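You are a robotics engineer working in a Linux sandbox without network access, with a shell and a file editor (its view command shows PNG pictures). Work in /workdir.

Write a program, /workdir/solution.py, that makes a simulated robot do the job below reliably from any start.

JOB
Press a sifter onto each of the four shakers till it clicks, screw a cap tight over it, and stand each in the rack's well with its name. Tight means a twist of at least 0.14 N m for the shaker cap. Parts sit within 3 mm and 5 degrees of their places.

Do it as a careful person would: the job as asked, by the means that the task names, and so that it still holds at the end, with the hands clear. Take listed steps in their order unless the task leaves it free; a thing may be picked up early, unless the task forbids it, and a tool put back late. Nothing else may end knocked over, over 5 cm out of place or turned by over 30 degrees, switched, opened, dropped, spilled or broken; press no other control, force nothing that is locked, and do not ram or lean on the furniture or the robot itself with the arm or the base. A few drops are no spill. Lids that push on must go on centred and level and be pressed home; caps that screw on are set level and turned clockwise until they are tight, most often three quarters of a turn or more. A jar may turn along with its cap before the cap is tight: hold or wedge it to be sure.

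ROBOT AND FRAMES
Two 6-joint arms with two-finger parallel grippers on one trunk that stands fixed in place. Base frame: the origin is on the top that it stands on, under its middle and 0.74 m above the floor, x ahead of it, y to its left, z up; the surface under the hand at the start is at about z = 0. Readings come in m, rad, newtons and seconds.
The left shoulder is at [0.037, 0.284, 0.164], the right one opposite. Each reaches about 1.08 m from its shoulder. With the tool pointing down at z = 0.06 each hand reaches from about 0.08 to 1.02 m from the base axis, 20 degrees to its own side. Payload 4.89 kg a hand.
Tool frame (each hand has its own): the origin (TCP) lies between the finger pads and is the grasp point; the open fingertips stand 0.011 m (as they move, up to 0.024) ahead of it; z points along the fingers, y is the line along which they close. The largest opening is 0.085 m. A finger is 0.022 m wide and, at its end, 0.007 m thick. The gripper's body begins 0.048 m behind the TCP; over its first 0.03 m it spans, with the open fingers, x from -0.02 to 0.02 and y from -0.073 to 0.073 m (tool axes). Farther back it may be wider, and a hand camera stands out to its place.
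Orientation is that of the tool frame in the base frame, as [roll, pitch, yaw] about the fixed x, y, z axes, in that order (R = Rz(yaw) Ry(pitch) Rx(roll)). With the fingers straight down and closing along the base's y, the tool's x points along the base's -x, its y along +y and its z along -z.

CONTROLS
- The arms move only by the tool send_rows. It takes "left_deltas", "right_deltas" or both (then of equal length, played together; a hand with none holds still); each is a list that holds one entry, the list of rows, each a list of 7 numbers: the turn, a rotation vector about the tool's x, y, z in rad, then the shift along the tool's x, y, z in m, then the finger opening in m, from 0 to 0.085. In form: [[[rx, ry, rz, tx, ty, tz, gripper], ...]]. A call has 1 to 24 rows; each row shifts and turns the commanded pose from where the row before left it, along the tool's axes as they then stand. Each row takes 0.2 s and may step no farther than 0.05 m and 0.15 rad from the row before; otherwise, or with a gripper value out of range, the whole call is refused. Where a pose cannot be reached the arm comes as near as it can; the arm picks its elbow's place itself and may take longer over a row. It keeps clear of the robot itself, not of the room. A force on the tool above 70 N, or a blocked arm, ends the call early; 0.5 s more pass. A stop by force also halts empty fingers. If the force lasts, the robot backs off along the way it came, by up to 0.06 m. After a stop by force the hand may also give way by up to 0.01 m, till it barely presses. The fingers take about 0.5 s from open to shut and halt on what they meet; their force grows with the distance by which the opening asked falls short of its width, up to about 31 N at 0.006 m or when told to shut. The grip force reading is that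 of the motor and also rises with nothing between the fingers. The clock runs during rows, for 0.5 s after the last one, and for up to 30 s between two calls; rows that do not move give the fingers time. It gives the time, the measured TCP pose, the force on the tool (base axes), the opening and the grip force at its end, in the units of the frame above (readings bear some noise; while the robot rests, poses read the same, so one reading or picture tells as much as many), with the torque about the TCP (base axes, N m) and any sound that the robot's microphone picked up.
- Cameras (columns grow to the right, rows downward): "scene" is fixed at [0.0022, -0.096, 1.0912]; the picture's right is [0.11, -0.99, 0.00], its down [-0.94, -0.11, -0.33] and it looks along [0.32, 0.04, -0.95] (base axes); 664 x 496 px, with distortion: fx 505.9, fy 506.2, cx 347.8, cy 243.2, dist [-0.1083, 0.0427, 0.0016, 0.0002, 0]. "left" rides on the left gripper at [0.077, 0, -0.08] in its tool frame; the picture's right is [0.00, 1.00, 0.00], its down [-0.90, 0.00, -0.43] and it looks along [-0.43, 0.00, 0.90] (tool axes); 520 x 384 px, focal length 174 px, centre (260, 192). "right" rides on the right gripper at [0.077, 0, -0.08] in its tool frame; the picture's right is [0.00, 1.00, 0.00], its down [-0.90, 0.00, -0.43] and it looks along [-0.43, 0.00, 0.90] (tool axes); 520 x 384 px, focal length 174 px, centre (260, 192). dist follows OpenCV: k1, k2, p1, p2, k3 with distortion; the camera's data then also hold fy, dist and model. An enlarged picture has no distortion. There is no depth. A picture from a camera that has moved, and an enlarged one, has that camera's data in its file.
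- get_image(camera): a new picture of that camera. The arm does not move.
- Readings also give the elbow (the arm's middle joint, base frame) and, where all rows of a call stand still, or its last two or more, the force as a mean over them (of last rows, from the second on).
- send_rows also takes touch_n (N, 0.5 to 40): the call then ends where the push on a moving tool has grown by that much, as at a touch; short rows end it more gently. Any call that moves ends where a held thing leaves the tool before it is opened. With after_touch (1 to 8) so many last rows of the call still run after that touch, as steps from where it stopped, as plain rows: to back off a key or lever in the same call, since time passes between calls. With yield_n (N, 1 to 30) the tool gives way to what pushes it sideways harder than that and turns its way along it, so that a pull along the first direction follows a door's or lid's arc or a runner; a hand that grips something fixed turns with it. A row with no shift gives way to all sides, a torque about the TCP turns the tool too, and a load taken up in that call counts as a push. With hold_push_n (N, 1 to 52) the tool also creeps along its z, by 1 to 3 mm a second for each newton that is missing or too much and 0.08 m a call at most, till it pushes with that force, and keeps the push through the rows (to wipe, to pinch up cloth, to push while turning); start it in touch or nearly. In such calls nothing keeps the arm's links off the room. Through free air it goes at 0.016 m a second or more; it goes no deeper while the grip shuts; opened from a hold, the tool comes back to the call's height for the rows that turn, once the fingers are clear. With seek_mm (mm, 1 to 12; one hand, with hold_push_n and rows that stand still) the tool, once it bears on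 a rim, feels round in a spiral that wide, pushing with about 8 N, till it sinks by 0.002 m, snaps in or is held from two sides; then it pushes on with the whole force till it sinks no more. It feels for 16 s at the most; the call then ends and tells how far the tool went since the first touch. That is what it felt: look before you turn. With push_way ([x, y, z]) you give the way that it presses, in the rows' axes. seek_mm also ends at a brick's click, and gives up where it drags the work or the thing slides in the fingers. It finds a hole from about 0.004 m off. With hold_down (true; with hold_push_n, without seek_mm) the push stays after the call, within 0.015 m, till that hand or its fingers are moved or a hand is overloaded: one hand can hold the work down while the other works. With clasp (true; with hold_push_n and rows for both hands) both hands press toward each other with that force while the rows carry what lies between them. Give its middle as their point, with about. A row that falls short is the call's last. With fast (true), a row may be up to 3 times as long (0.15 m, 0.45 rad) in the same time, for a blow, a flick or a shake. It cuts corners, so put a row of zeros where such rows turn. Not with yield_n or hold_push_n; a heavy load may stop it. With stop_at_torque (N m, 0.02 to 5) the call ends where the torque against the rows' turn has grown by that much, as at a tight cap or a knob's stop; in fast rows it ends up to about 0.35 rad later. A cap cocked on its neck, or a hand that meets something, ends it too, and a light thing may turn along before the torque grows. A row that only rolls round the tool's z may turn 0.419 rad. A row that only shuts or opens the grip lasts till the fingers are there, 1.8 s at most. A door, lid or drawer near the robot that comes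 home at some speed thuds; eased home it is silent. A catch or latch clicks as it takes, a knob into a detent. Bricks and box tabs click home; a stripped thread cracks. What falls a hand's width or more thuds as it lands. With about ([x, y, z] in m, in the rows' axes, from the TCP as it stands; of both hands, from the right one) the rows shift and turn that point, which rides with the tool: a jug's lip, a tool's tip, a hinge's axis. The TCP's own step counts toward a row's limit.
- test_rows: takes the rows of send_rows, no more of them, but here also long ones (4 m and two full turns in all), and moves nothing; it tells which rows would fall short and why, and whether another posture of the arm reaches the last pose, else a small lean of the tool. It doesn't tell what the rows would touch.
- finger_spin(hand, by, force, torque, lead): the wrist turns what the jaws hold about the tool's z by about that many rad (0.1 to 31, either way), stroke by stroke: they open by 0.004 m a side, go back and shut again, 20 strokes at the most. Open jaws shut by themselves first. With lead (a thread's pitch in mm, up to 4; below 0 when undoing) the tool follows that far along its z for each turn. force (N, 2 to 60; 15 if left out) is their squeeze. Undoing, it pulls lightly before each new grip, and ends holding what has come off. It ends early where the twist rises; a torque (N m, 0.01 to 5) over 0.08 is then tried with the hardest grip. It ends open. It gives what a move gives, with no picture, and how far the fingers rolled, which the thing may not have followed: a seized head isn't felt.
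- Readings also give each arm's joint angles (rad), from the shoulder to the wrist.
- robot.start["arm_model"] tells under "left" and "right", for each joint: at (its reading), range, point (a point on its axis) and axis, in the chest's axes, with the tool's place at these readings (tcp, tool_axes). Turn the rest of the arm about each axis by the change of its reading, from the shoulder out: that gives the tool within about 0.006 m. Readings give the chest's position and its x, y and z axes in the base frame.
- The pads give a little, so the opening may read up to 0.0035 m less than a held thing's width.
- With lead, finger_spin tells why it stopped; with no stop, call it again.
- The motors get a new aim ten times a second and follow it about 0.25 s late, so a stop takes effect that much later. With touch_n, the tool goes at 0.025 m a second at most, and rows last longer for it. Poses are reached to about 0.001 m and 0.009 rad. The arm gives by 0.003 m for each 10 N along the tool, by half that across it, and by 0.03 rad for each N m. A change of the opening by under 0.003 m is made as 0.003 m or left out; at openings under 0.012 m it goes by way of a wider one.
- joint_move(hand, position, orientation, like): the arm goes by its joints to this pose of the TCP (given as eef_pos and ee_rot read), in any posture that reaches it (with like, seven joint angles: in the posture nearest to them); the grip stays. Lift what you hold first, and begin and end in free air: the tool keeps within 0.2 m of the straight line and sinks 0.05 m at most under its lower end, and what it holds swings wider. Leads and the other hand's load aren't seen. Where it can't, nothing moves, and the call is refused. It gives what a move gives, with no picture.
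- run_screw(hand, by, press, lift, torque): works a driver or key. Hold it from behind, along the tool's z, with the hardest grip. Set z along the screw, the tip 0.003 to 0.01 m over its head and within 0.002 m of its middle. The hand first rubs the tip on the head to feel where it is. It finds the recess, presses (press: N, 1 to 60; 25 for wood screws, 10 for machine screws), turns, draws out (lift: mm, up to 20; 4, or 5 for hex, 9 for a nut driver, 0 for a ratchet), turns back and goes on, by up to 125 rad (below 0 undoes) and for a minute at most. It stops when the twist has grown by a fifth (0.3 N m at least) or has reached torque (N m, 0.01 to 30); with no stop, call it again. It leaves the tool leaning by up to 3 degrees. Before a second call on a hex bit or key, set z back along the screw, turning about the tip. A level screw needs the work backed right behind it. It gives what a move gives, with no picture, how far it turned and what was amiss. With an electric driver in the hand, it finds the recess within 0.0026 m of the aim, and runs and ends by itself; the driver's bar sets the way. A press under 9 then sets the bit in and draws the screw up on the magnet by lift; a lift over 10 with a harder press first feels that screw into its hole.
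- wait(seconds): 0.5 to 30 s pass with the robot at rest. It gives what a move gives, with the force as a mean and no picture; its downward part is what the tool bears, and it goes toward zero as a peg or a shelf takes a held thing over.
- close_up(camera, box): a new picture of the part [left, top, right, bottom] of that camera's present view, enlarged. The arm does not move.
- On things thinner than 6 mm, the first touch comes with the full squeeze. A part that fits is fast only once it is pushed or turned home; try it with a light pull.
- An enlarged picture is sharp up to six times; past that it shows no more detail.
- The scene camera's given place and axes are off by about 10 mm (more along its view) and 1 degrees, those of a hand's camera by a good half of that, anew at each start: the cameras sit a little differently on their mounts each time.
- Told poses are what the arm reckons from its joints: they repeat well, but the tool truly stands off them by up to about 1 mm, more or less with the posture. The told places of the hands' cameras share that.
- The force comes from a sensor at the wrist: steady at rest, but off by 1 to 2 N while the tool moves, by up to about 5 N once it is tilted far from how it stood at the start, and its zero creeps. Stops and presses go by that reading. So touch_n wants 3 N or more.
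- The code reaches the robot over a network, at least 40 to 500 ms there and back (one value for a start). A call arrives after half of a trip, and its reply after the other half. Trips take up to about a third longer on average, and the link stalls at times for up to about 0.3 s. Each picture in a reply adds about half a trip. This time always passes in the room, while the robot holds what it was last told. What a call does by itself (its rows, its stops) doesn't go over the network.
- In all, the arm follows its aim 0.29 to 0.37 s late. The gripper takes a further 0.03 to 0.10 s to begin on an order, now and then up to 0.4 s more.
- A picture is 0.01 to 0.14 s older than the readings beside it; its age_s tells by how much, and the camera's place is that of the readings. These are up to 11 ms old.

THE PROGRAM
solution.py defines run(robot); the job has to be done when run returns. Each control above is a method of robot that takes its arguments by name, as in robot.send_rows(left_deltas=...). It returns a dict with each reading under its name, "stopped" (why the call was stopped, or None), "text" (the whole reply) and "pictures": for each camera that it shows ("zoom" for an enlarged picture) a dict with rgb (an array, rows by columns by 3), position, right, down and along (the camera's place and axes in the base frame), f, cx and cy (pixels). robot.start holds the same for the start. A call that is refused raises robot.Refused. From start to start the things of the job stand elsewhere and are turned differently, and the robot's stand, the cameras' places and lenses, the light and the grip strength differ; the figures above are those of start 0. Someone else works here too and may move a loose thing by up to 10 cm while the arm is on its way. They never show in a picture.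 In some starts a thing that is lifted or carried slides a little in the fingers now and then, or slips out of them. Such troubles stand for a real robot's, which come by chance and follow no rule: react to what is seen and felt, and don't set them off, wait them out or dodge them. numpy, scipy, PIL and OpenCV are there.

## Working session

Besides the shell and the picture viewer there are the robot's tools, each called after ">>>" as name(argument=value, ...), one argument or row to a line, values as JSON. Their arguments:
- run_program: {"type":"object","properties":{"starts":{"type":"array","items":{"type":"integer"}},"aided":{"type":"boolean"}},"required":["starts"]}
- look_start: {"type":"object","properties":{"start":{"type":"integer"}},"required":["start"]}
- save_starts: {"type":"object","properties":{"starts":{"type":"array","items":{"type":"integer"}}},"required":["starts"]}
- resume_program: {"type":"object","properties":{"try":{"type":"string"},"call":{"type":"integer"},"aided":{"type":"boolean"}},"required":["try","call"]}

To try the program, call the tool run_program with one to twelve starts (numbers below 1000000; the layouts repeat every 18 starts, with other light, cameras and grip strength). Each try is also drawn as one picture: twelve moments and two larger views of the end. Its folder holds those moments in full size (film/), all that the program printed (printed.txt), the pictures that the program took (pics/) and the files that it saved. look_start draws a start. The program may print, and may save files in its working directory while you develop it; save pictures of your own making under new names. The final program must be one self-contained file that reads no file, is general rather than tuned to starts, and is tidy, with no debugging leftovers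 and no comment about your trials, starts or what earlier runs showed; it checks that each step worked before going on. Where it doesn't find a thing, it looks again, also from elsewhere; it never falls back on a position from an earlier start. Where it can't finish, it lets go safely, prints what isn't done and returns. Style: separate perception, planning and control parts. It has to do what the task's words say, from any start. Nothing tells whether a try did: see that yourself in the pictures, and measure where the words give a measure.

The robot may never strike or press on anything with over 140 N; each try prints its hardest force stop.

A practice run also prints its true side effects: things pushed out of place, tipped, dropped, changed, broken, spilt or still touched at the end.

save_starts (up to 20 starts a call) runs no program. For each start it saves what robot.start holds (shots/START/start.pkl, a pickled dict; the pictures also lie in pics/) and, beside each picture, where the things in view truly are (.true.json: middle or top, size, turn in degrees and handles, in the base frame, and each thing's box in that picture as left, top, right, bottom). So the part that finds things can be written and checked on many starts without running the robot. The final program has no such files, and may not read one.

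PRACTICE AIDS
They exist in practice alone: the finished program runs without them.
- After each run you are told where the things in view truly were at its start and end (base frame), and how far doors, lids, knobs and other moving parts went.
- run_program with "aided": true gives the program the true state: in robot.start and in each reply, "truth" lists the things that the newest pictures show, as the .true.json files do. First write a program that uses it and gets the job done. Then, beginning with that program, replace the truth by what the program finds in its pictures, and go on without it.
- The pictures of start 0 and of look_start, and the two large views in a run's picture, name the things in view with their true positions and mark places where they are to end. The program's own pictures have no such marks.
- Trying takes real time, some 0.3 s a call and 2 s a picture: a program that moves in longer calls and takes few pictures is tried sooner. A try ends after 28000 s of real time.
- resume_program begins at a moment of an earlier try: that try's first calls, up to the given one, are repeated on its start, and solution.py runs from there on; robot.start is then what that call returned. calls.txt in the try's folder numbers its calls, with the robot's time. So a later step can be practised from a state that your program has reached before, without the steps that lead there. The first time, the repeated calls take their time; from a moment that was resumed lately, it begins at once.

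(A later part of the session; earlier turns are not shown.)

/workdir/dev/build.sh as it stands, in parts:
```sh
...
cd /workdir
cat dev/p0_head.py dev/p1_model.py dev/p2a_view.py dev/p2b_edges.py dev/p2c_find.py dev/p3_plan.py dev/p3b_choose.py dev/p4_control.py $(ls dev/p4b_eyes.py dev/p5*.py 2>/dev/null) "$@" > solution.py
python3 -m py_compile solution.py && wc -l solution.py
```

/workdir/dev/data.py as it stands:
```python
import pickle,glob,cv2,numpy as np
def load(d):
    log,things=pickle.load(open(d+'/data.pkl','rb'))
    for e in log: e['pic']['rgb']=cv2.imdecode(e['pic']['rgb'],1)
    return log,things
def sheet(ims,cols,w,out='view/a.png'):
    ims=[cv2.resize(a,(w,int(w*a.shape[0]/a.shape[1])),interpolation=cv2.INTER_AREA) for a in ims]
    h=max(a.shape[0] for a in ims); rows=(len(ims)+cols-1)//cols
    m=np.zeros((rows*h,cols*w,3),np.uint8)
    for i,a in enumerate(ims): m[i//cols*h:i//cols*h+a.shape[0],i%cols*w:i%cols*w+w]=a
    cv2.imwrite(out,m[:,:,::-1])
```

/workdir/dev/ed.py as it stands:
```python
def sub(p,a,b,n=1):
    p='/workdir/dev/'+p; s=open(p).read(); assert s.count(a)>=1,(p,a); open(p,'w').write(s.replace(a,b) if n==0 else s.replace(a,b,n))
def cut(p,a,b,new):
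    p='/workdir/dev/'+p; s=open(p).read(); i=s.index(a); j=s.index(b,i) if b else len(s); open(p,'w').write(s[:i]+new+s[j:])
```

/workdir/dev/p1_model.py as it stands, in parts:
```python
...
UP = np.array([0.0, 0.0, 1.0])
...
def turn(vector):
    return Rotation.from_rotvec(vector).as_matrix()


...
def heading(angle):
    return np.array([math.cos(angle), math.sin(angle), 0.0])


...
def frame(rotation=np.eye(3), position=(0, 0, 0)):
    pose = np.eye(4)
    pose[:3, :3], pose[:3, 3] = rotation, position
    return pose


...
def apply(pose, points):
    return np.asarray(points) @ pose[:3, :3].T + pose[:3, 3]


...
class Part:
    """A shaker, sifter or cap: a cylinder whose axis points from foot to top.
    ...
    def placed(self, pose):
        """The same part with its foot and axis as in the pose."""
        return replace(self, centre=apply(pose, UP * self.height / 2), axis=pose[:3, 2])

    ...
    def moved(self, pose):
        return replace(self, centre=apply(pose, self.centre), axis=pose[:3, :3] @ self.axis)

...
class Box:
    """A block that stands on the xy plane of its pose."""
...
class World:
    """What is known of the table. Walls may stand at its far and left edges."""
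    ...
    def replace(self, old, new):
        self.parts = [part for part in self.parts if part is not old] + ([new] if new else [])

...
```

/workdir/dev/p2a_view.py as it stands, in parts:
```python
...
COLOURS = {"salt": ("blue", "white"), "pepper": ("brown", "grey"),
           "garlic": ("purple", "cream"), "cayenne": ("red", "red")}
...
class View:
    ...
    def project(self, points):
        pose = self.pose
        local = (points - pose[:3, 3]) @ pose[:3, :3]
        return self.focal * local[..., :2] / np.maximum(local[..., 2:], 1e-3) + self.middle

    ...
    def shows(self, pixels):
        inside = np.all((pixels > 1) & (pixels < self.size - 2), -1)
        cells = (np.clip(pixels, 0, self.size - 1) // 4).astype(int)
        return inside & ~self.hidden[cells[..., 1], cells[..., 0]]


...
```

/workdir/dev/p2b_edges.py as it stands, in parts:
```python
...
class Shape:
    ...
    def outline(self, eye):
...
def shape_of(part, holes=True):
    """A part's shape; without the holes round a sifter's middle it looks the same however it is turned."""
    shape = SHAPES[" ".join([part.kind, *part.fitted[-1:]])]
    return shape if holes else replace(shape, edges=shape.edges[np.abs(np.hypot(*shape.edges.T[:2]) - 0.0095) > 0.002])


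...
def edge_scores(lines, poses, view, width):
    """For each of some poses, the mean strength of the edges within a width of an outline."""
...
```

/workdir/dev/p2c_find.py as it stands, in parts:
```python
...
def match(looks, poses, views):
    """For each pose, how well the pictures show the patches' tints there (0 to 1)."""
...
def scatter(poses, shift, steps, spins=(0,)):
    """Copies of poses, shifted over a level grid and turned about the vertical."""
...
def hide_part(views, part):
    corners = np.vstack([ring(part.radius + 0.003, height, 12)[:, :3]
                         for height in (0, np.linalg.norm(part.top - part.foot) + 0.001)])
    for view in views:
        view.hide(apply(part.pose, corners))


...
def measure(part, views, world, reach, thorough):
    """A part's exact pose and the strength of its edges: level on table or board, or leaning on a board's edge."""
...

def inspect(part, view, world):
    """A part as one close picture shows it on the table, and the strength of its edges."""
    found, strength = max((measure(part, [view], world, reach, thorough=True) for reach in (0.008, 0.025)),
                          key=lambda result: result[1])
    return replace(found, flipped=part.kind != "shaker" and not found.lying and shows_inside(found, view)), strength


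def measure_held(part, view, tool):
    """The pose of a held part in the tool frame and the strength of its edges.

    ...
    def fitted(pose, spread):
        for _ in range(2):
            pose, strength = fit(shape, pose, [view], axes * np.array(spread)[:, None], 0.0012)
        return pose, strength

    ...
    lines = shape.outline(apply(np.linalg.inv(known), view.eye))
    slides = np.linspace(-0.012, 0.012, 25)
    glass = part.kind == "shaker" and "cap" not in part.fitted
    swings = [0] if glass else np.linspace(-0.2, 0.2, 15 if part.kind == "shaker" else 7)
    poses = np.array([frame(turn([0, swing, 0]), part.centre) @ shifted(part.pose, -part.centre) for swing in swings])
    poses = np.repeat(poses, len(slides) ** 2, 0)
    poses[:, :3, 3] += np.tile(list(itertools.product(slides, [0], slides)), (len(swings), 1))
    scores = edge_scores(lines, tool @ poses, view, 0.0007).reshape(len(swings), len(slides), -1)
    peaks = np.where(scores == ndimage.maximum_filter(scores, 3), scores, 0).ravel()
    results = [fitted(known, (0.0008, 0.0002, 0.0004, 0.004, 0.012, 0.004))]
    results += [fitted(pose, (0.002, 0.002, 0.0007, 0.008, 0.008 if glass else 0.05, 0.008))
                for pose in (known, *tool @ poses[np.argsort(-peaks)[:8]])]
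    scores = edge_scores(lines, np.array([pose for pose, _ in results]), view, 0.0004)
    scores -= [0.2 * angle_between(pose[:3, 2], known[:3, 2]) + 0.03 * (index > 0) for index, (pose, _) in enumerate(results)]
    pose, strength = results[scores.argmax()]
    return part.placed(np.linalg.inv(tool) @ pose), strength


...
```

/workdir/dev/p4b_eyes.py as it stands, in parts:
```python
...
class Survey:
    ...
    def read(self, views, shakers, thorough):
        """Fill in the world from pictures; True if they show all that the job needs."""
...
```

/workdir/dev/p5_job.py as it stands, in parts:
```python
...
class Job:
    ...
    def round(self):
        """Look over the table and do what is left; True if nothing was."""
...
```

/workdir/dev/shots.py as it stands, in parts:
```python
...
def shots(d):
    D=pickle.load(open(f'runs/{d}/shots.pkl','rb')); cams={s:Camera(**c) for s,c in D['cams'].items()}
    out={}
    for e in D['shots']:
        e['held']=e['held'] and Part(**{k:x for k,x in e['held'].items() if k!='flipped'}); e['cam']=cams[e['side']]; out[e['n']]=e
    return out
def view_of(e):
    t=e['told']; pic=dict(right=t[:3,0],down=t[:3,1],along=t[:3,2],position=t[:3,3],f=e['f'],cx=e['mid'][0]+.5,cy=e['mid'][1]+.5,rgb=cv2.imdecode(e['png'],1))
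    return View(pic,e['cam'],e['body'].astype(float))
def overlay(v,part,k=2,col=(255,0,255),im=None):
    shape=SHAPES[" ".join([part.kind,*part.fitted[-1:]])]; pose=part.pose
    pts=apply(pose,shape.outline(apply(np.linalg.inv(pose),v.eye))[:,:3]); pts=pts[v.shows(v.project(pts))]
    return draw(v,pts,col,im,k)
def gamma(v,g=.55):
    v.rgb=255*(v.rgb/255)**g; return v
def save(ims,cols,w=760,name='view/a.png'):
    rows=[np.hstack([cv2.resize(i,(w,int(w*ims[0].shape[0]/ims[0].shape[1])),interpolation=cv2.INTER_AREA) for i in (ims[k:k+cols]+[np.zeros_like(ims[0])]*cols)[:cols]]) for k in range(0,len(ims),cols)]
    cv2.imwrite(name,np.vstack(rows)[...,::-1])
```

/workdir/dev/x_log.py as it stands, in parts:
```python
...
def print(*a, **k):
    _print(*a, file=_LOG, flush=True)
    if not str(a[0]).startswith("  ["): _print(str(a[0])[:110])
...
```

```bash
cd /workdir; cat > /tmp/t.py <<'E'
exec(open('dev/shots.py').read())
ims=[]
for d,name,lo in (('023_start43','pepper shaker',700),('023_start49','cayenne shaker',700),('023_start49','garlic shaker',700)):
    S=shots(d); C=[]
    for n,e in S.items():
        if lo<n<lo+70:
            for t in e['truth']:
                if t['name']==name:
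                    v=view_of(e); c=np.array(t['centre'])
                    if v.shows(v.project(c)): C.append((np.linalg.norm(v.eye-c),n,v,c,t))
    C.sort(key=lambda c:c[0]); print(d,{k:C[0][4][k] for k in C[0][4] if k!='box'},len(C))
    for _,n,v,c,t in (C[0],C[len(C)//2]):
        p=v.project(c); r=int(v.focal*.13/np.linalg.norm(v.eye-c))
        ims.append(cv2.resize(cv2.getRectSubPix((255*(v.rgb/255)**.7).astype(np.uint8),(2*r*4//3,2*r),tuple(map(float,p))),(400,300),interpolation=cv2.INTER_CUBIC))
save([ims[i] for i in (0,2,4,1,3,5)],3,400)
E
python3 /tmp/t.py; grep "survey" runs/023_start43/log.txt | tail -2 | cut -c1-250;  grep "survey" runs/023_start49/log.txt | tail -2 | cut -c1-250; sed -n 1,200p dev/lab.py | cut -c1-200
```

```text
023_start43 {'name': 'pepper shaker', 'centre': [0.727, 0.361, 0.022], 'size': [0.044, 0.044, 0.08], 'yaw': -2.0, 'tilt': 90, 'foot_top_z': [-0.009, 0.053]} 1
023_start49 {'name': 'cayenne shaker', 'centre': [0.675, 0.437, 0.022], 'size': [0.044, 0.044, 0.08], 'yaw': 168.0, 'tilt': 90, 'foot_top_z': [-0.007, 0.051]} 5
023_start49 {'name': 'garlic shaker', 'centre': [0.104, -0.066, 0.022], 'size': [0.044, 0.044, 0.08], 'yaw': -38.0, 'tilt': 90, 'foot_top_z': [-0.006, 0.05]} 9
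  [1091 t1936] survey True  30 boards 2 table 0.73 0.68 salW(0.356,0.119) garW(0.364,-0.009) cayW(0.369,-0.073) pepL(0.727,0.361) cap(0.291,-0.374) sif(0.121,0.229) cpu 539
  [1091 t1936] survey True T 30 boards 2 table 0.73 0.68 salW(0.356,0.119) garW(0.364,-0.009) cayW(0.369,-0.073) pepL(0.727,0.361) cap(0.291,-0.374) sif(0.121,0.229) cpu 549
  [983 t1890] survey True  30 boards 2 table 0.68 0.73 salW(0.252,0.170) pepW(0.264,0.107) garL(0.104,-0.066) cayL(0.674,0.436) cap(0.218,0.378) cap(0.403,0.032) sif(0.075,0.296) cpu 564
  [983 t1890] survey True T 30 boards 2 table 0.68 0.73 salW(0.252,0.170) pepW(0.264,0.107) garL(0.104,-0.066) cayL(0.674,0.436) cap(0.218,0.378) cap(0.403,0.032) sif(0.075,0.296) sifL(0.610,-0.089) cpu 578
import sys,glob,pickle,os,time
os.chdir('/workdir')
for f in ['p0_head','p1_model','p2a_view','p2b_edges','p2c_find','p3_plan']:
    if os.path.exists(f'dev/{f}.py'): exec(compile(open(f'dev/{f}.py').read(),f,'exec'))
exec(open('dev/exp_common.py').read().split('def show')[0])
from data import load,sheet
KIN={s:Kinematics(s,MODEL[s],np.array([0,0,0.164])) for s in SIDES}
DIRS=sorted(glob.glob('runs/01[0-2]_*'),key=lambda d:int(d.split('start')[1]))
def dirof(n): return glob.glob(f'runs/01[0-2]_start{n}')[0]
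def tpart(t):
    kind={'sifter':'sifter','shaker cap':'cap'}.get(t['name'],'shaker')
    return Part(kind,np.array(t['centre'],float),UP.copy(),t['name'].split()[0] if kind=='shaker' else '')
def draw(view,pts,col=(255,0,255),im=None,k=1):
    im=cv2.resize(view.rgb.astype(np.uint8),None,fx=k,fy=k,interpolation=cv2.INTER_CUBIC) if im is None else im
    for u in view.project(np.reshape(pts,(-1,3))):
        if np.abs(u).max()<3000: cv2.circle(im,tuple(int(round((c*k+(k-1)/2)*16)) for c in u),12,col,-1,cv2.LINE_AA,4)
    return im
def body(e):
    out=[]
    for s in SIDES:
        pose,links=KIN[s].forward(e['joints'][s]); h=hand_spheres(0.085)
        out.append(np.column_stack([apply(pose[0],h[:,:3]),h[:,3]+0.002]))
        for (a,b),r in zip(links[0],Kinematics.LINK_RADII):
            n=2+int(np.linalg.norm(b-a)/0.03); out.append(np.column_stack([np.linspace(a,b,n),np.full(n,r+0.01)]))
    for (a,b),r in zip(POLE,POLE_RADII):
        n=2+int(np.linalg.norm(b-a)/0.02); out.append(np.column_stack([np.linspace(a,b,n),np.full(n,r+0.008)]))
    return np.vstack(out)
def getset(d,cal=True):
    log,things=load(d)
    cams={s:Camera() for s in SIDES}
    if cal and os.path.exists('dev/cal.pkl'):
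        c=pickle.load(open('dev/cal.pkl','rb'))
        for s in SIDES: cams[s].error=c[d,s].copy()
    for e in log: e['view']=View(e['pic'],cams[e['side']],body(e))
    return log,things,cams
if os.path.exists('dev/p3b_choose.py'): exec(compile(open('dev/p3b_choose.py').read(),'p3b','exec'))
def true_world(d):
    log,things=pickle.load(open(d+'/data.pkl','rb')); AX=pickle.load(open('dev/axes.pkl','rb')); W=World(); seen=set()
    for t in things:
        c=np.array(t['centre']); yaw=math.radians(t['yaw'])
        if t['name']=='green board': W.boards.append(Box(frame(turn(UP*yaw),c*[1,1,0]),np.array(t['size'])))
        elif t['name']=='shaker rack': W.rack=Box(frame(turn(UP*(yaw+math.pi/2)),c*[1,1,0]),RACK); W.wells=tuple(COLOURS)
        elif t['name']=='leaflet':
            W.leaflet=[leaflet_box(frame(turn(UP*(yaw+math.pi/2)),c*[1,1,0]-.0965*heading(yaw+math.pi/2)))]; W.far=c[0]+.11; W.left=c[1]+.635; W.right=c[1]-.635
    for t in things:
        if t['size'][0]>.1: continue
        p=tpart(t)
        if p.name in seen or (p.kind=='cap' and sum(q.kind=='cap' for q in W.parts)==4): continue
        if p.name: seen.add(p.name)
        if t['tilt']>80: p.axis=AX[d,p.name]
        elif t['tilt']>1:
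            e=W.off_boards(p.centre); away=unit([W.off_boards(p.centre+s)-e for s in np.eye(3)*1e-4]); a=math.radians(t['tilt']); p.axis=UP*math.cos(a)+away*math.sin(a)
        W.parts.append(p)
    return W
```

View /workdir/view/a.png

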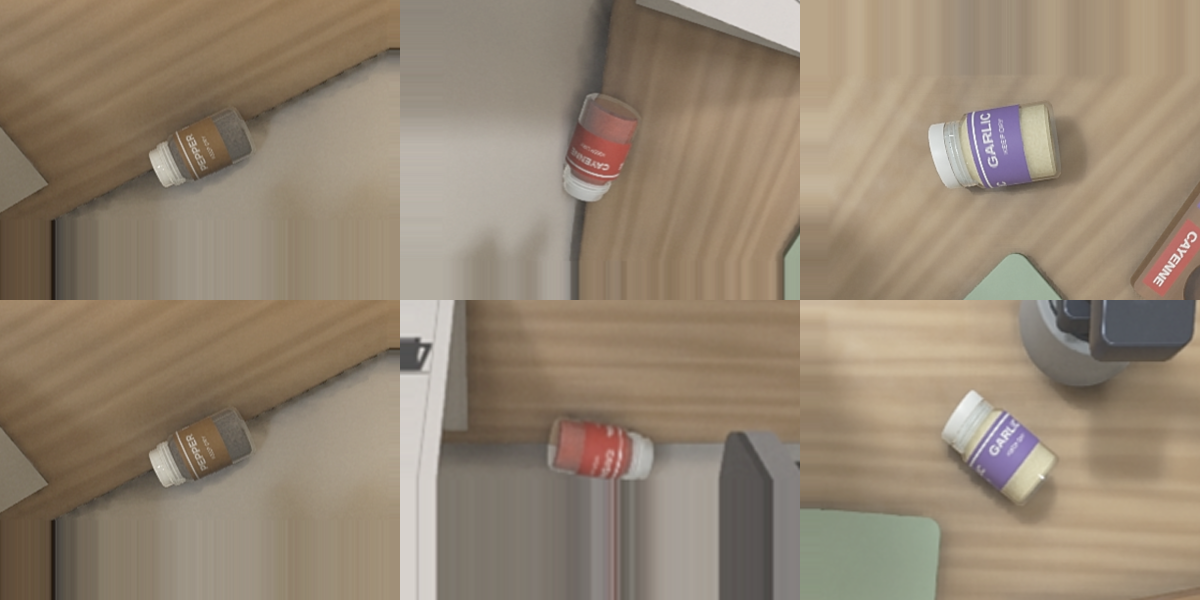

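```bash
cd /workdir; cat > /tmp/t.py <<'E'
exec(open('dev/shots.py').read())
def track(d,name,lo,hi):
    last=None
    for n,e in shots(d).items():
        for t in e['truth']:
            if lo<=n<=hi and t['name']==name and (t['centre'],t['yaw'])!=last: last=(t['centre'],t['yaw']); print(d,n,t['centre'],t['yaw'],t['tilt'],end=' | ')
    print()
track('023_start49','garlic shaker',100,180); track('023_start38','pepper shaker',400,620)
S=shots('023_start38'); ims=[]
for n,c in ((493,(.2223,-.0031)),(608,(.2134,-.0041))):
    v=view_of(S[n]); ims.append(overlay(gamma(v,.7),Part('shaker',np.array([*c,.04]),UP,'pepper',('sifter',)),1))
S=shots('023_start49'); v=view_of(S[141]); ims.append(overlay(gamma(v,.7),Part('shaker',np.array([.1648,-.0302,.04]),UP,'garlic',('sifter',)),1))
save(ims,3,520)
E
python3 /tmp/t.py; sed -n '/\[4[3-9][0-9] /p' runs/023_start38/log.txt | cut -c1-150 | head -24; sed -n 1,166p dev/p2b_edges.py | grep -n "def \|\"\"\"" | cut -c1-170
```

```text
023_start49 107 [0.164, -0.031, 0.04] 21.0 0 | 023_start49 130 [0.145, -0.018, 0.04] 18.0 0 | 
023_start38 406 [0.21, 0.001, 0.131] 58.0 86 | 023_start38 413 [0.211, -0.003, 0.022] 29.0 90 | 023_start38 424 [0.225, 0.0, 0.15] -98.0 0 | 023_start38 431 [0.225, -0.001, 0.04] -98.0 0 | 023_start38 463 [0.213, -0.003, 0.04] -99.0 0 | 023_start38 541 [0.213, -0.004, 0.04] -99.0 0 | 
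  [431 t891] sees sifter s0.64 [276.7, -345.6, 15.0] shift 0.1 err [-0.3, 0.4, 0.0] tilt 0.0/0
  [438 t905] seize left sifter gap 0.0376 gf 39.3 lean 0.00
  [440 t907] held sifter s0.41 at [-0.6, -0.5, 19.4] moved [-0.4, -0.5, -0.0] lean [0.0, -0.0] err [0.3, 0.9, -0.2] tilt 0.1/0
  [442 t911] sees pepper shaker s0.49 [224.9, -0.7, 40.0] shift 0.7 err [-0.1, 0.3, 0.0] tilt 0.0/0
  [443 t911] held sifter s0.31 at [-0.5, -0.5, 19.4] moved [0.0, 0.1, 0.0] lean [-0.1, -0.0] err [0.4, 0.7, -0.1] tilt 0.1/0
  [448 t920] bring [224.9, -0.7, 83.0] left [0.5, -0.2, 0.5] calls 5 tilt 0.5 W [[0.6, 0.3, -0.7], [-0.04, 0.14, 0.0]]
  [449 t923] touch True sifter foot [225.1, -0.8, 75.2] F [-0.1, 0.5, -0.1]
  [457 t933] ! heard: snap
  [459 t935] press True F [0.8, 0.5, 5.0] tcp 93.1
  [461 t938] == start_cap pepper
  [463 t942] sees cap s0.53 [167.0, 304.1, 11.5] shift 0.8 err [-0.0, 0.1, -0.5] tilt 0.0/0
  [469 t955] seize left cap gap 0.0444 gf 39.4 lean 0.48
  [471 t957] held cap s0.29 at [2.5, -0.3, 16.5] moved [0.2, -0.3, -1.7] lean [-27.1, 0.1] err [0.9, -0.9, 0.3] tilt 0.9/0
  [474 t969] held cap s0.49 at [3.0, -0.2, 16.6] moved [0.5, 0.1, 0.1] lean [-27.3, 0.1] err [1.2, 0.6, 1.2] tilt 0.3/1
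  [477 t979] touch True cap foot [149.8, -75.4, 1.4] F [0.8, 0.1, -0.4]
  [481 t985] sees cap s0.56 [149.2, -75.9, 11.5] shift 1.1 err [0.2, 0.1, -0.5] tilt 0.0/0
  [487 t998] seize left cap gap 0.0439 gf 40.0 lean 0.00
  [489 t1000] held cap s0.64 at [0.7, 0.1, 13.7] moved [0.1, 0.1, -0.1] lean [0.6, -0.0] err [0.7, 0.4, 0.3] tilt 0.4/0
  [493 t1013] sees pepper shaker s0.27 [222.3, -3.1, 40.0] shift 3.6 err [9.3, -0.1, -0.0] tilt 0.0/0
  [494 t1013] held cap s0.60 at [0.1, -0.5, 13.7] moved [-0.6, -0.7, -0.0] lean [0.6, -0.1] err [0.6, -0.1, 0.3] tilt 0.4/0
  [499 t1023] bring [222.3, -3.1, 85.0] left [-0.3, 0.2, -0.2] calls 5 tilt 0.2 W [[0.3, -0.3, -0.8], [0.04, 0.07, -0.01]]
3:def ring(radius, height, count, centre=(0, 0)):
4:    """Points on a level circle and their tangents, anticlockwise."""
11:def stroke(start, end, count):
12:    """Points on a straight line and their tangents."""
17:def rectangle(centre, half, height, count):
25:    """How a thing looks, in its own frame, whose origin is the middle of its foot.
31:    """
38:    def outline(self, eye):
51:    def in_sight(self, points, eye):
59:def rings(*circles):
87:def shape_of(part, holes=True):
88:    """A part's shape; without the holes round a sifter's middle it looks the same however it is turned."""
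93:def displaced(pose, change):
94:    """The pose shifted, and turned about its own origin, along the base axes."""
98:def edge_strength(one, two):
99:    """How much two colours differ, from 0 to 1."""
104:def edge_scores(lines, poses, view, width):
105:    """For each of some poses, the mean strength of the edges within a width of an outline."""
114:def edge_profiles(shape, pose, view, offsets):
115:    """Edge strength across each visible point of the outline, and how the pose moves that point across it."""
135:def leeway(shift, rise=0.0, tilt=0.0, spin=0.0):
136:    """The ways in which a pose may be off, as rows of likely size."""
140:def fit(shape, pose, views, ways, reach=0.004):
141:    """Move a pose till the shape's edges lie on those in the pictures; gives it and the edges' strength.
144:    """
```

View /workdir/view/a.png

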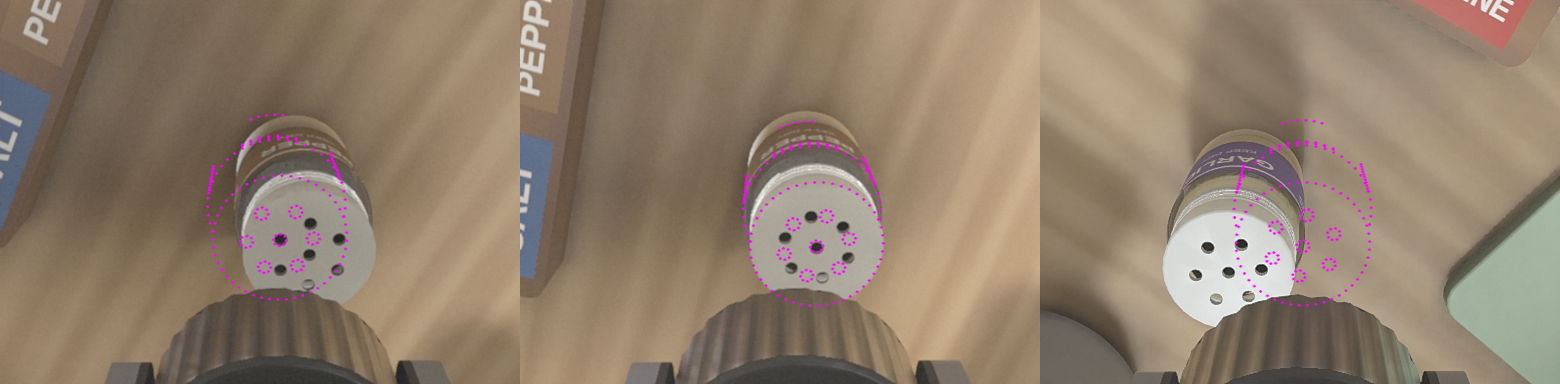

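```bash
cd /workdir; awk '$1>=449 && $1<=463' runs/023_start38/moves.txt | cut -c1-200; sed -n '/\[1[0-3][0-9] /p' runs/023_start49/log.txt | cut -c1-150 | head -14;  awk '$1>=116 && $1<=129' runs/023_start49/moves.txt | cut -c1-200
cat > dev/t_shift.py <<'E'
# true shift of the jar between the sifter look and the cap look
import re,glob,ast,sys,numpy as np
out=[]
for f in sorted(glob.glob('runs/0[12][0-9]_start*/log.txt')):
    last=None;pressed=False
    for l in open(f):
        m=re.search(r'sees (\w+) shaker s\S+ (\[.*?\]) shift \S+ err (\[.*?\])',l)
        if 'press True' in l: pressed=last
        if m:
            last=(m[1],np.array(ast.literal_eval(m[2]))-ast.literal_eval(m[3]))
            if pressed and pressed[0]==m[1]: out.append((round(float(np.linalg.norm(last[1]-pressed[1]))),f[5:16])); pressed=False
print(len(out),np.bincount([min(o[0],9) for o in out]),[o for o in out if o[0]>3])
E
python3 dev/t_shift.py
```

```text
449 922.7 left 14 sum [0.0, 0.0, 0.0, -0.0001, 0.0, 0.014] 0.0 {'touch_n': 4.0} -> [0.2246, -0.0012, 0.0996] [-3.14, -0.007, -1.548] [-0.1, 0.5, -0.1] [-0.02, 0.06, -0.01] 0.0376
450 923.9 left 2 sum [0.0, 0.0, 0.0, -0.0, 0.0, 0.0015] 0.0 {} -> [0.2246, -0.0012, 0.0996] [-3.14, -0.005, -1.548] [-0.3, 0.8, 2.1] [0.02, 0.07, -0.01] 0.0376
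451 925.2 left 2 sum [0.0, 0.0, 0.0, -0.0, 0.0, 0.0015] 0.0 {} -> [0.2247, -0.0013, 0.0996] [-3.14, -0.003, -1.546] [-1.1, 1.9, 7.2] [0.13, 0.14, -0.01] 0.0376
452 926.4 left 2 sum [0.0, 0.0, 0.0, -0.0, 0.0, 0.0015] 0.0 {} -> [0.2246, -0.0011, 0.099] [-3.14, -0.003, -1.546] [-1.4, 1.7, 9.1] [0.16, 0.13, 0.01] 0.0376
453 927.7 left 2 sum [0.0, 0.0, 0.0, -0.0, 0.0, 0.0015] 0.0 {} -> [0.2248, -0.0016, 0.0956] [-3.14, -0.009, -1.548] [0.2, 1.0, 3.6] [-0.09, 0.15, -0.01] 0.0376
454 928.9 left 2 sum [0.0, 0.0, 0.0, -0.0, 0.0, 0.0015] 0.0 {} -> [0.2252, -0.0021, 0.0952] [-3.138, -0.01, -1.548] [0.1, 0.7, 6.7] [-0.04, 0.14, -0.01] 0.0376
455 930.1 left 2 sum [0.0, 0.0, 0.0, -0.0, 0.0, 0.0015] 0.0 {} -> [0.2249, -0.0023, 0.0948] [-3.136, -0.012, -1.548] [0.4, 1.0, 9.8] [-0.08, 0.12, -0.01] 0.0376
456 931.4 left 2 sum [0.0, 0.0, 0.0, -0.0, 0.0, 0.0015] 0.0 {} -> [0.2251, -0.0024, 0.0946] [-3.136, -0.014, -1.548] [0.0, 1.1, 12.4] [-0.13, 0.15, -0.02] 0.0376
457 932.6 left 2 sum [0.0, 0.0, 0.0, -0.0, 0.0, 0.0015] 0.0 {} -> [0.2252, -0.0022, 0.0931] [-3.138, -0.014, -1.548] [-0.6, 2.6, 13.6] [-0.16, 0.16, -0.04] 0.0376
458 933.6 left 1 sum [0.0, 0.0, 0.0, -0.0, 0.0, 0.0015] 0.0 {} -> [0.2253, -0.0018, 0.093] [-3.138, -0.014, -1.548] [-1.6, 2.8, 17.4] [-0.18, 0.22, -0.04] 0.0376
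459 934.9 left 2 sum [0.0, 0.0, 0.0, 0.0001, -0.0, -0.0046] 0.0 {} -> [0.225, -0.0021, 0.0931] [-3.136, -0.012, -1.546] [0.8, 0.5, 5.0] [-0.19, 0.05, -0.02] 0.0376
460 936.6 left 1 sum [0.0, 0.0, 0.0, 0.0, 0.0, 0.0] 0.052 {} -> [0.225, -0.0023, 0.0931] [-3.136, -0.016, -1.546] [0.3, 0.2, -0.2] [-0.03, 0.14, -0.01] 0.0528
461 938.2 left 4 sum [0.0, 0.0, -0.0, -0.0003, -0.0, -0.0863] 0.052 {} -> [0.2241, -0.0007, 0.1772] [-3.14, -0.003, -1.547] [0.4, 0.5, -1.2] [-0.06, 0.11, -0.04] 0.0524
462 941.6 left 9 sum [-0.1148, -0.4787, -0.486, -0.2401, -0.0373, 0.0924] 0.052 {} -> [0.1975, 0.2516, 0.134] [3.138, 0.473, -1.051] [0.2, -0.2, -0.2] [0.08, 0.07, 0.02] 0.0524
  [105 t204] seize right sifter gap 0.038 gf 28.6 lean 0.00
  [107 t205] held sifter s0.49 at [0.3, 0.6, 17.2] moved [-0.2, 0.6, -1.5] lean [-0.2, 0.0] err [0.7, 0.3, 0.6] tilt 0.4/1
  [109 t209] sees garlic shaker s0.46 [164.8, -30.2, 40.0] shift 0.2 err [0.8, 0.8, 0.0] tilt 0.0/0
  [110 t209] held sifter s0.53 at [0.8, 0.3, 17.3] moved [0.5, -0.3, 0.0] lean [-0.4, 0.0] err [0.0, 0.8, 1.6] tilt 0.2/1
  [115 t218] bring [164.8, -30.2, 83.0] left [-0.0, 0.2, 0.0] calls 5 tilt 0.3 W [[0.7, 0.2, 0.0], [-0.04, 0.11, 0.0]]
  [116 t221] touch True sifter foot [164.6, -29.9, 74.5] F [-0.1, 0.1, 1.2]
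  [124 t231] ! heard: snap
  [126 t233] press True F [1.7, 0.4, 4.7] tcp 92.4
  [128 t236] == start_cap garlic
  [130 t243] sees cap s0.57 [374.1, -194.7, 21.5] shift 0.7 err [0.1, 0.3, -0.5] tilt 0.0/0
  [136 t255] seize right cap gap 0.0443 gf 29.2 lean 0.01
  [138 t257] held cap s0.63 at [0.5, 0.8, 12.9] moved [0.6, 0.8, -0.8] lean [0.5, 0.1] err [-0.1, 0.6, 0.4] tilt 0.7/0
116 221.4 right 13 sum [0.0, 0.0, 0.0, 0.0002, -0.0, 0.013] 0.0 {'touch_n': 4.0} -> [0.1652, -0.0296, 0.0968] [3.14, 0.012, -2.217] [-0.1, 0.1, 1.2] [-0.08, -0.01, 0.0] 0.038
117 222.6 right 2 sum [0.0, 0.0, 0.0, 0.0, -0.0, 0.0015] 0.0 {} -> [0.1652, -0.0295, 0.0966] [3.138, 0.012, -2.217] [-0.6, -0.8, 5.8] [-0.08, 0.03, 0.01] 0.038
118 223.8 right 2 sum [0.0, 0.0, 0.0, 0.0, -0.0, 0.0015] 0.0 {} -> [0.1653, -0.0294, 0.0965] [3.138, 0.012, -2.217] [-1.0, -1.5, 8.8] [-0.09, 0.07, 0.0] 0.038
119 225.0 right 2 sum [0.0, 0.0, 0.0, 0.0, -0.0, 0.0015] 0.0 {} -> [0.1654, -0.0292, 0.0964] [3.138, 0.012, -2.217] [-1.3, -1.8, 11.5] [-0.13, 0.07, 0.0] 0.038
120 226.2 right 2 sum [0.0, 0.0, 0.0, 0.0, -0.0, 0.0015] 0.0 {} -> [0.1654, -0.0285, 0.0963] [3.14, 0.014, -2.217] [-1.6, -2.8, 16.4] [-0.13, 0.04, 0.0] 0.038
121 227.4 right 2 sum [0.0, 0.0, 0.0, 0.0, -0.0, 0.0015] 0.0 {} -> [0.1654, -0.0286, 0.0954] [-3.141, 0.016, -2.217] [0.2, -2.9, 17.2] [-0.11, 0.01, 0.0] 0.0376
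122 228.6 right 2 sum [0.0, 0.0, 0.0, 0.0, -0.0, 0.0015] 0.0 {} -> [0.1655, -0.0286, 0.0941] [3.14, 0.017, -2.218] [-0.2, -0.3, 17.0] [-0.08, 0.01, 0.0] 0.0376
123 229.7 right 2 sum [0.0, 0.0, 0.0, 0.0, -0.0, 0.0015] 0.0 {} -> [0.1658, -0.0287, 0.0931] [-3.141, 0.017, -2.216] [0.0, 0.0, 17.4] [-0.19, -0.02, -0.01] 0.0376
124 230.9 right 2 sum [0.0, 0.0, 0.0, 0.0, -0.0, 0.0015] 0.0 {} -> [0.1658, -0.0287, 0.0925] [-3.14, 0.016, -2.216] [0.0, -3.0, 21.4] [-0.23, 0.03, -0.01] 0.0376
125 231.9 right 1 sum [0.0, 0.0, 0.0, 0.0, -0.0, 0.0015] 0.0 {} -> [0.1658, -0.0285, 0.0924] [-3.14, 0.016, -2.216] [-0.4, -3.9, 24.6] [-0.24, 0.02, 0.01] 0.0376
126 233.1 right 2 sum [0.0, 0.0, 0.0, -0.0001, -0.0, -0.0068] 0.0 {} -> [0.1657, -0.0287, 0.0924] [-3.14, 0.017, -2.216] [1.7, 0.4, 4.7] [-0.08, -0.14, 0.01] 0.0376
127 234.7 right 1 sum [0.0, 0.0, 0.0, 0.0, 0.0, 0.0] 0.052 {} -> [0.1656, -0.0287, 0.0923] [-3.14, 0.017, -2.216] [0.1, 0.7, -0.3] [-0.12, 0.01, 0.01] 0.0521
128 236.3 right 4 sum [-0.0, 0.0, -0.0, -0.0003, -0.0011, -0.0849] 0.052 {} -> [0.1658, -0.0302, 0.1753] [3.138, 0.012, -2.217] [0.2, 0.1, -1.0] [-0.03, 0.02, -0.02] 0.0521
129 243.0 right 8 sum [0.0075, 0.0106, 0.6628, -0.0701, -0.2623, 0.0398] 0.052 {} -> [0.3745, -0.195, 0.1353] [3.142, -0.002, -2.878] [0.0, 0.2, -0.1] [-0.05, -0.01, 0.0] 0.0521
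107 [53 48  1  1  0  0  0  0  0  4] [(36, '018_start4/'), (9, '023_start37'), (12, '023_start38'), (23, '023_start49')]
```

```bash
cd /workdir; for k in "shaker" "sifter" "cap"; do echo $k; grep -h "sees .*$k s0" runs/01[78]*/log.txt runs/02[023]*/log.txt | sed 's/.* s0\.\([0-9]*\).*/\1/' | sort -n | head -22 | tr '\n' ' '; echo; done; sed -n 96,166p dev/p2b_edges.py; sed -n 58,91p dev/p2b_edges.py
```

```text
shaker
00 00 00 00 00 00 00 00 00 00 00 00 00 00 00 00 00 00 00 00 00 00 
sifter
00 28 37 41 55 56 58 59 59 60 60 60 61 61 61 61 61 61 61 61 61 62 
cap
48 50 50 50 50 50 51 51 51 51 52 52 52 52 52 52 53 53 53 53 53 54 


def edge_strength(one, two):
    """How much two colours differ, from 0 to 1."""
    contrast = np.linalg.norm(two - one, axis=-1) / (np.linalg.norm(two + one, axis=-1) + 80)
    return contrast / (contrast + 0.10)


def edge_scores(lines, poses, view, width):
    """For each of some poses, the mean strength of the edges within a width of an outline."""
    pixels, ahead = (view.project(carried(poses, points)) for points in (lines[:, :3], lines[:, :3] + 1e-4 * lines[:, 3:]))
    half = width * view.focal / np.linalg.norm(poses[:, :3, 3].mean(0) - view.eye)
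    normal = unit(ahead - pixels + 1e-9)[..., ::-1] * [half, -half]
    smooth, shown = cv2.GaussianBlur(view.rgb, (0, 0), half / 3), view.shows(pixels)
    strength = edge_strength(sample(smooth, pixels + normal), sample(smooth, pixels - normal))
    return np.sum(shown * strength, 1) / (shown.sum(1) + 10)


def edge_profiles(shape, pose, view, offsets):
    """Edge strength across each visible point of the outline, and how the pose moves that point across it."""
    lens = view.pose
    lines = shape.outline(apply(np.linalg.inv(pose), lens[:3, 3]))
    points = apply(pose, lines[:, :3])
    pixels = view.project(points)
    along = view.project(points + 1e-4 * lines[:, 3:] @ pose[:3, :3].T) - pixels
    keep = view.shows(pixels) & (np.linalg.norm(along, axis=1) > 1e-6)
    if not keep.any():
        return np.empty((0, len(offsets))), np.empty((0, 6))
    points, pixels, along = points[keep], pixels[keep], unit(along[keep])
    normal = along[:, ::-1] * [1, -1]
    scale = view.focal / ((points - lens[:3, 3]) @ lens[:3, 2])[:, None]
    half = np.maximum((offsets[1] - offsets[0]) * scale, 0.9)
    spots = [pixels[:, None] + normal[:, None] * (offsets * scale + side * half)[..., None] for side in (-1, 1)]
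    one, two = (np.mean([sample(view.rgb, spot + aside * along[:, None]) for aside in (-1.3, 0, 1.3)], 0)
                for spot in spots)
    pull = np.column_stack([normal, -np.sum(normal * (pixels - view.middle), 1) / view.focal]) @ lens[:3, :3].T
    return edge_strength(one, two), np.hstack([pull, np.cross(points - pose[:3, 3], pull)])


def leeway(shift, rise=0.0, tilt=0.0, spin=0.0):
    """The ways in which a pose may be off, as rows of likely size."""
    return np.diag([shift, shift, rise, tilt, tilt, spin])


def fit(shape, pose, views, ways, reach=0.004):
    """Move a pose till the shape's edges lie on those in the pictures; gives it and the edges' strength.

    The first two of the ways are searched all over, as far as reach.
    """
    total = np.zeros(len(ways))
    for width in [None, *np.geomspace(max(reach / 4, 0.0006), 0.0003, 5)]:
        offsets = np.linspace(-1, 1, 41) * (1.5 * reach if width is None else 3.5 * width)
        strength, motion = map(np.vstack, zip(*(edge_profiles(shape, pose, view, offsets) for view in views)))
        if len(strength) < 15:
            return pose, 0.0
        motion, step = motion @ ways.T, np.zeros(len(ways))
        if width is None:
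            grid = np.stack(np.meshgrid(*[np.linspace(-reach, reach, 25)] * 2), -1).reshape(-1, 2)
            grid /= np.linalg.norm(ways[:2, :3], axis=1)
            cells = np.rint((grid @ motion[:, :2].T - offsets[0]) / (offsets[1] - offsets[0])).astype(int)
            step[:2] = grid[strength[np.arange(len(strength)), np.clip(cells, 0, 40)].sum(1).argmax()]
        else:
            for _ in range(8):
                belief = strength ** 3 * np.exp(-0.5 * ((offsets - (motion @ step)[:, None]) / width) ** 2)
                mass = belief.sum(1) + 1e-9
                weight = mass / (mass + 0.3) / (4 * width) ** 2
                step = np.linalg.solve(motion.T * weight @ motion + np.eye(len(ways)),
                                       motion.T * weight @ (belief @ offsets / mass) - total)
        total += step
        pose = displaced(pose, step @ ways)
    return pose, float(strength[:, 18:23].max(1).mean())

def rings(*circles):
    return np.vstack([ring(radius, height, 48) for radius, height in circles])


LABEL = rings((0.022, 0.0205), (0.022, 0.0502), (0.022, 0.0517))
BODY = ((0, 0.022), (0.055, 0.022), (0.061, 0.0185))
HOLES = [np.zeros(3)] + [0.0095 * heading(k * math.pi / 3) for k in range(6)]
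TAGS = WELLS - [0.0415, 0, 0]
SHAPES = {
    "shaker": Shape(rings((0.022, 0.0547), (0.0196, 0.064), (0.0168, 0.080), (0.0168, 0.080), (0.0143, 0.080)),
                    ((0.021, 0.054, 0.022), (0.071, 0.079, 0.0168)),
                    (*BODY, (0.068, 0.0185), (0.069, 0.016), (0.0799, 0.016)), LABEL),
    "shaker sifter": Shape(np.vstack([rings((0.022, 0.0547), (0.019, 0.082))]
                                     + [ring(0.0018, 0.082, 8, hole) for hole in HOLES]),
                           ((0.021, 0.054, 0.022),), (*BODY, (0.0819, 0.019)), LABEL),
    "shaker cap": Shape(rings((0.02195, 0.0855), (0.02195, 0.0855), (0.0215, 0.0625)),
                        ((0.021, 0.054, 0.022), (0.064, 0.084, 0.022)), (*BODY, (0.0625, 0.0213), (0.0854, 0.0219)), LABEL),
    "sifter": Shape(np.vstack([rings((0.019, 0), (0.019, 0.010))] + [ring(0.0018, 0.010, 8, hole) for hole in HOLES]),
                    (), ((0, 0.019), (0.0099, 0.019))),
    "sifter wall": Shape(rings((0.019, 0), (0.019, 0.010)), ((0.001, 0.009, 0.019),), ((0, 0.019), (0.0099, 0.019))),
    "cap": Shape(np.vstack([ring(0.02195, 0.023, 96), ring(0.0215, 0, 48)]), ((0.002, 0.021, 0.022),),
                 ((0, 0.0213), (0.0229, 0.0219))),
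    "rack": Shape(np.vstack([ring(0.0238, RACK[2], 40, well) for well in WELLS]
                            + [rectangle(tag, (0.0107, 0.0272), RACK[2], 10) for tag in TAGS])),
    "board": Shape(rectangle((0, 0), (0.125, 0.15), BOARD, 30)),
}


def shape_of(part, holes=True):
    """A part's shape; without the holes round a sifter's middle it looks the same however it is turned."""
    shape = SHAPES[" ".join([part.kind, *part.fitted[-1:]])]
    return shape if holes else replace(shape, edges=shape.edges[np.abs(np.hypot(*shape.edges.T[:2]) - 0.0095) > 0.002])
```

```bash
cd /workdir; python3 - <<'E'
exec(open('/workdir/dev/ed.py').read())
cut('p2c_find.py','''def inspect(part, view, world):''','''    return replace(found, flipped=''','''def inspect(part, view, world):
    """A part as one close picture shows it on the table, where it was or pushed aside, and the strength of its edges."""
    poses = scatter([part.pose], 0.03, 31)
    poses = poses[np.linalg.norm(poses[:, :3, 3] - part.foot, axis=1) < 0.03]
    lines = shape_of(part, holes=False).outline(apply(np.linalg.inv(part.pose), view.eye))
    pushed = part.placed(poses[edge_scores(lines, poses, view, 0.0013).argmax()])
    found, strength = max((measure(start, [view], world, reach, thorough=True)
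                           for start, reach in ((part, 0.008), (part, 0.025), (pushed, 0.004))), key=lambda result: result[1])
''')
E
cat > dev/t_insp.py <<'E'
# replay close looks at shakers with displaced priors
exec(open('dev/shots.py').read())
import re,ast
from multiprocessing import Pool
def job(d):
    S=shots(d); out=[]; fitted={n:() for n in COLOURS}; rng=np.random.default_rng(0)
    W=World()
    for t in {tuple(np.round(t['centre'],1)):t for e in S.values() for t in e['truth'] if t['name']=='green board'}.values():
        W.boards.append(Box(frame(turn(UP*math.radians(t['yaw'])),np.array(t['centre'])*[1,1,0]),np.array(t['size'])))
    for l in open(f'runs/{d}/log.txt'):
        if m:=re.match(r'\s+\[\d+ t\d+\] == (start_cap) (\w+)',l): fitted[m[2]]=('sifter',); cur=m[2]
        if re.match(r'\s+\[\d+ t\d+\] == tighten',l): fitted[cur]=('sifter','cap')
        if m:=re.match(r'\s+\[(\d+) t\d+\] sees (\w+) shaker s(\S+) (\[.*?\])?',l):
            e=S[int(m[1])]; T=[t for t in e['truth'] if t['name']==m[2]+' shaker']
            if not T or T[0]['tilt']>2: continue
            c=np.array(T[0]['centre']); v=view_of(e)
            if e['held']: hide_part([v],e['held'].moved(e['tool']))
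            if c[2]>.06 or not v.shows(v.project(c+UP*.03)): continue
            for r in (0,.012,.024):
                p=Part('shaker',c+r*heading(rng.uniform(0,7)),UP,m[2],fitted[m[2]])
                f,s=inspect(p,v,W); out.append((d,int(m[1]),r,len(p.fitted),round(s,2),round(np.linalg.norm(f.centre-c)*1000,1)))
    return out
with Pool(2) as P: R=sum(P.map(job,[d[5:] for a in sys.argv[1:] for d in sorted(glob.glob(f'runs/{a}'))],1),[])
print(len(R),'bad',[r for r in R if r[5]>2.5]); print('lowest good',sorted((r[4],r[3]) for r in R if r[5]<=2.5)[:20])
E
time python3 dev/t_insp.py '023_start3*' '023_start4[49]' '023_start5[12]'
```

```text
246 bad [('023_start36', 110, 0.024, 1, 0.39, np.float64(10.1)), ('023_start36', 359, 0.012, 1, 0.36, np.float64(9.4)), ('023_start37', 233, 0.012, 1, 0.25, np.float64(6.5)), ('023_start37', 677, 0.024, 1, 0.34, np.float64(6.9)), ('023_start38', 106, 0.012, 1, 0.4, np.float64(9.7)), ('023_start38', 493, 0.012, 1, 0.32, np.float64(6.9)), ('023_start38', 493, 0.024, 1, 0.33, np.float64(6.7)), ('023_start38', 608, 0.012, 1, 0.35, np.float64(6.3)), ('023_start38', 612, 0.012, 1, 0.34, np.float64(6.3)), ('023_start38', 612, 0.024, 1, 0.34, np.float64(6.3))]
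lowest good [(0.29, 1), (0.29, 1), (0.35, 0), (0.35, 0), (0.35, 0), (0.37, 0), (0.37, 0), (0.37, 0), (0.37, 0), (0.37, 0), (0.37, 0), (0.37, 0), (0.37, 0), (0.37, 0), (0.37, 0), (0.38, 0), (0.38, 0), (0.38, 0), (0.38, 0), (0.38, 0)]
real	0m52.413s
user	1m33.356s
sys	0m3.075s
```

```bash
cd /workdir; python3 - <<'E'
exec(open('/workdir/dev/ed.py').read())
cut('p2c_find.py','''    found, strength = max((measure(start, [view], world, reach, thorough=True)''','''    return replace(found, flipped=''','''    found, strength = measure(part, [view], world, 0.008, thorough=True)
    for start, reach in ((part, 0.025), (pushed, 0.004), (None, 0.012)):
        other, its_strength = measure(start or found, [view], world, reach, thorough=True)
        if its_strength > strength:
            found, strength = other, its_strength
''')
E
time python3 dev/t_insp.py '023_start3*' '023_start4[49]' '023_start5[12]' | sed 's/np.float64//g'
```

```text
246 bad [('023_start36', 110, 0.024, 1, 0.39, (10.1)), ('023_start36', 359, 0.012, 1, 0.36, (9.4)), ('023_start37', 233, 0.012, 1, 0.25, (6.5)), ('023_start37', 677, 0.024, 1, 0.34, (6.9)), ('023_start38', 106, 0.012, 1, 0.4, (9.7)), ('023_start38', 493, 0.012, 1, 0.32, (6.9)), ('023_start38', 493, 0.024, 1, 0.33, (6.7)), ('023_start38', 608, 0.012, 1, 0.35, (6.3)), ('023_start38', 612, 0.012, 1, 0.34, (6.3)), ('023_start38', 612, 0.024, 1, 0.34, (6.3))]
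lowest good [(0.29, 1), (0.29, 1), (0.35, 0), (0.35, 0), (0.35, 0), (0.37, 0), (0.37, 0), (0.37, 0), (0.37, 0), (0.37, 0), (0.37, 0), (0.37, 0), (0.37, 0), (0.37, 0), (0.37, 0), (0.38, 0), (0.38, 0), (0.38, 0), (0.38, 0), (0.38, 0)]
real	0m59.800s
user	1m47.271s
sys	0m2.964s
```

```bash
cd /workdir; sed -i 's/round(np.linalg.norm(f.centre-c)\*1000,1)))/float(round(np.linalg.norm(f.centre-c)*1000,1)),((f.centre-c)*1000).round().tolist(),round(f.tilt,2)))/' dev/t_insp.py; python3 dev/t_insp.py '023_start3[678]' | cut -c1-1000
```

```text
111 bad [('023_start36', 110, 0.024, 1, 0.39, 10.1, [-2.0, 10.0, -0.0], 0.0), ('023_start36', 359, 0.012, 1, 0.36, 9.4, [-4.0, 8.0, 0.0], 0.0), ('023_start37', 233, 0.012, 1, 0.25, 6.5, [-0.0, 7.0, -0.0], 0.0), ('023_start37', 677, 0.024, 1, 0.34, 6.9, [-3.0, 6.0, -0.0], 0.0), ('023_start38', 106, 0.012, 1, 0.4, 9.7, [-2.0, 9.0, -0.0], 0.0), ('023_start38', 493, 0.012, 1, 0.32, 6.9, [-5.0, 5.0, -0.0], 0.0), ('023_start38', 493, 0.024, 1, 0.33, 6.7, [-4.0, 5.0, -0.0], 0.0), ('023_start38', 608, 0.012, 1, 0.35, 6.3, [-2.0, 6.0, 0.0], 0.0), ('023_start38', 612, 0.012, 1, 0.34, 6.3, [-2.0, 6.0, -0.0], 0.0), ('023_start38', 612, 0.024, 1, 0.34, 6.3, [-2.0, 6.0, 0.0], 0.0)]
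lowest good [(0.29, 1), (0.29, 1), (0.37, 0), (0.37, 0), (0.37, 0), (0.39, 0), (0.39, 0), (0.39, 0), (0.39, 0), (0.39, 0), (0.39, 0), (0.39, 0), (0.39, 0), (0.39, 0), (0.42, 0), (0.42, 0), (0.42, 0), (0.43, 0), (0.43, 0), (0.43, 0)]
```

```bash
cd /workdir; python3 - <<'E'
exec(open('/workdir/dev/ed.py').read())
cut('p2c_find.py','''def inspect(part, view, world):''','''    return replace(found, flipped=''','''def peaks(scores, count):
    """The flat indices of the highest local peaks of a grid of scores."""
    return np.argsort(-np.where(scores == ndimage.maximum_filter(scores, 3), scores, 0).ravel())[:count]


def inspect(part, view, world):
    """A part as one close picture shows it on the table, where it was or pushed aside, and the strength of its edges."""
    poses = scatter([part.pose], 0.03, 41)
    lines = shape_of(part, holes=False).outline(apply(np.linalg.inv(part.pose), view.eye))
    scores = edge_scores(lines, poses, view, 0.001) * (np.linalg.norm(poses[:, :3, 3] - part.foot, axis=1) < 0.03)
    results = [measure(part, [view], world, reach, thorough=True) for reach in (0.008, 0.025)]
    results += [measure(part.placed(pose), [view], world, 0.003, thorough=False)
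                for pose in poses[peaks(scores.reshape(41, 41), 6)]]
    found, strength = max(results, key=lambda result: result[1])
''')
sub('p2c_find.py','''    peaks = np.where(scores == ndimage.maximum_filter(scores, 3), scores, 0).ravel()
''','')
sub('p2c_find.py','poses[np.argsort(-peaks)[:8]]','poses[peaks(scores, 8)]')
E
time python3 dev/t_insp.py '023_start3*' '023_start4[49]' '023_start5[12]' | cut -c1-900; sed -n 1,40p dev/t_disc.py | cut -c1-220
```

```text
246 bad []
lowest good [(0.3, 1), (0.3, 1), (0.3, 1), (0.35, 0), (0.35, 0), (0.35, 0), (0.37, 0), (0.37, 0), (0.37, 0), (0.37, 0), (0.37, 0), (0.37, 0), (0.37, 0), (0.37, 0), (0.38, 0), (0.38, 0), (0.38, 0), (0.38, 0), (0.38, 0), (0.38, 0)]
exec(open('dev/shots.py').read())
import re,ast
from multiprocessing import Pool
def world_of(d):
    n=int(d.split('start')[1])%18; return true_world(dirof(n if n in (1,6) else n+18))
def job(d):
    S=shots(d); out=[]; W=world_of(d); J=[]; seen=[]
    for l in open(f'runs/{d}/log.txt'):
        m=re.match(r'\s+\[(\d+) t\d+\] sees (cap|sifter) s([\d.]+) (\[[^\]]*\]).*tilt ([\d.]+)/',l)
        if m:
            c=np.array(ast.literal_eval(m[4]))/1000
            if all(np.linalg.norm(c-o)>.01 for o in seen): J.append((int(m[1]),m[2],c,'n')); seen.append(c)
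    if d=='018_start3':
        for ns,kind,c,t in (((85,217,219,221,224,226,228),'cap',(.180,-.075,.0115),'F'),((119,231,233,235,238,240,242),'sifter',(.225,.015,.005),'F'),((138,245,249,251,254,256,258),'cap',(.345,-.27,.0325),'L'),((156,261,
            J+=[(min(S,key=lambda k:abs(k-n)),kind,np.array(c),t) for n in ns]
    for n,kind,c,t in J:
        v=view_of(S[n]); t0=time.time(); p,s=inspect(Part(kind,c*[1,1,0]+[.002,-.002,c[2] if t!='L' else c[2]-.011],UP),v,W)
        w,i=(edge_scores(ring(BORE[p.kind]-x,p.height,96),p.pose[None],v,.0005)[0] for x in (0,.004))
        out.append((t,kind,d[2:],n,round(s,2),round(float(w-i),2),round(math.degrees(p.tilt)),((p.centre-c)*1000).round(1).tolist(),p.axis[:2].round(2).tolist(),round(time.time()-t0,1)))
    return out
with Pool(2) as P: R=sum(P.map(job,[f.split('/')[1] for f in sorted(glob.glob('runs/01[7-8]*/shots.pkl'))]),[])
for r in R:
    if r[0]!='n' or r[5]>.04 or r[6]>50 or np.abs(r[7]).max()>1.5: print(*r)
print(len(R),np.mean([r[-1] for r in R]),min(r[4] for r in R if r[0]=='n'))
real	1m45.872s
user	3m9.945s
sys	0m5.539s
```

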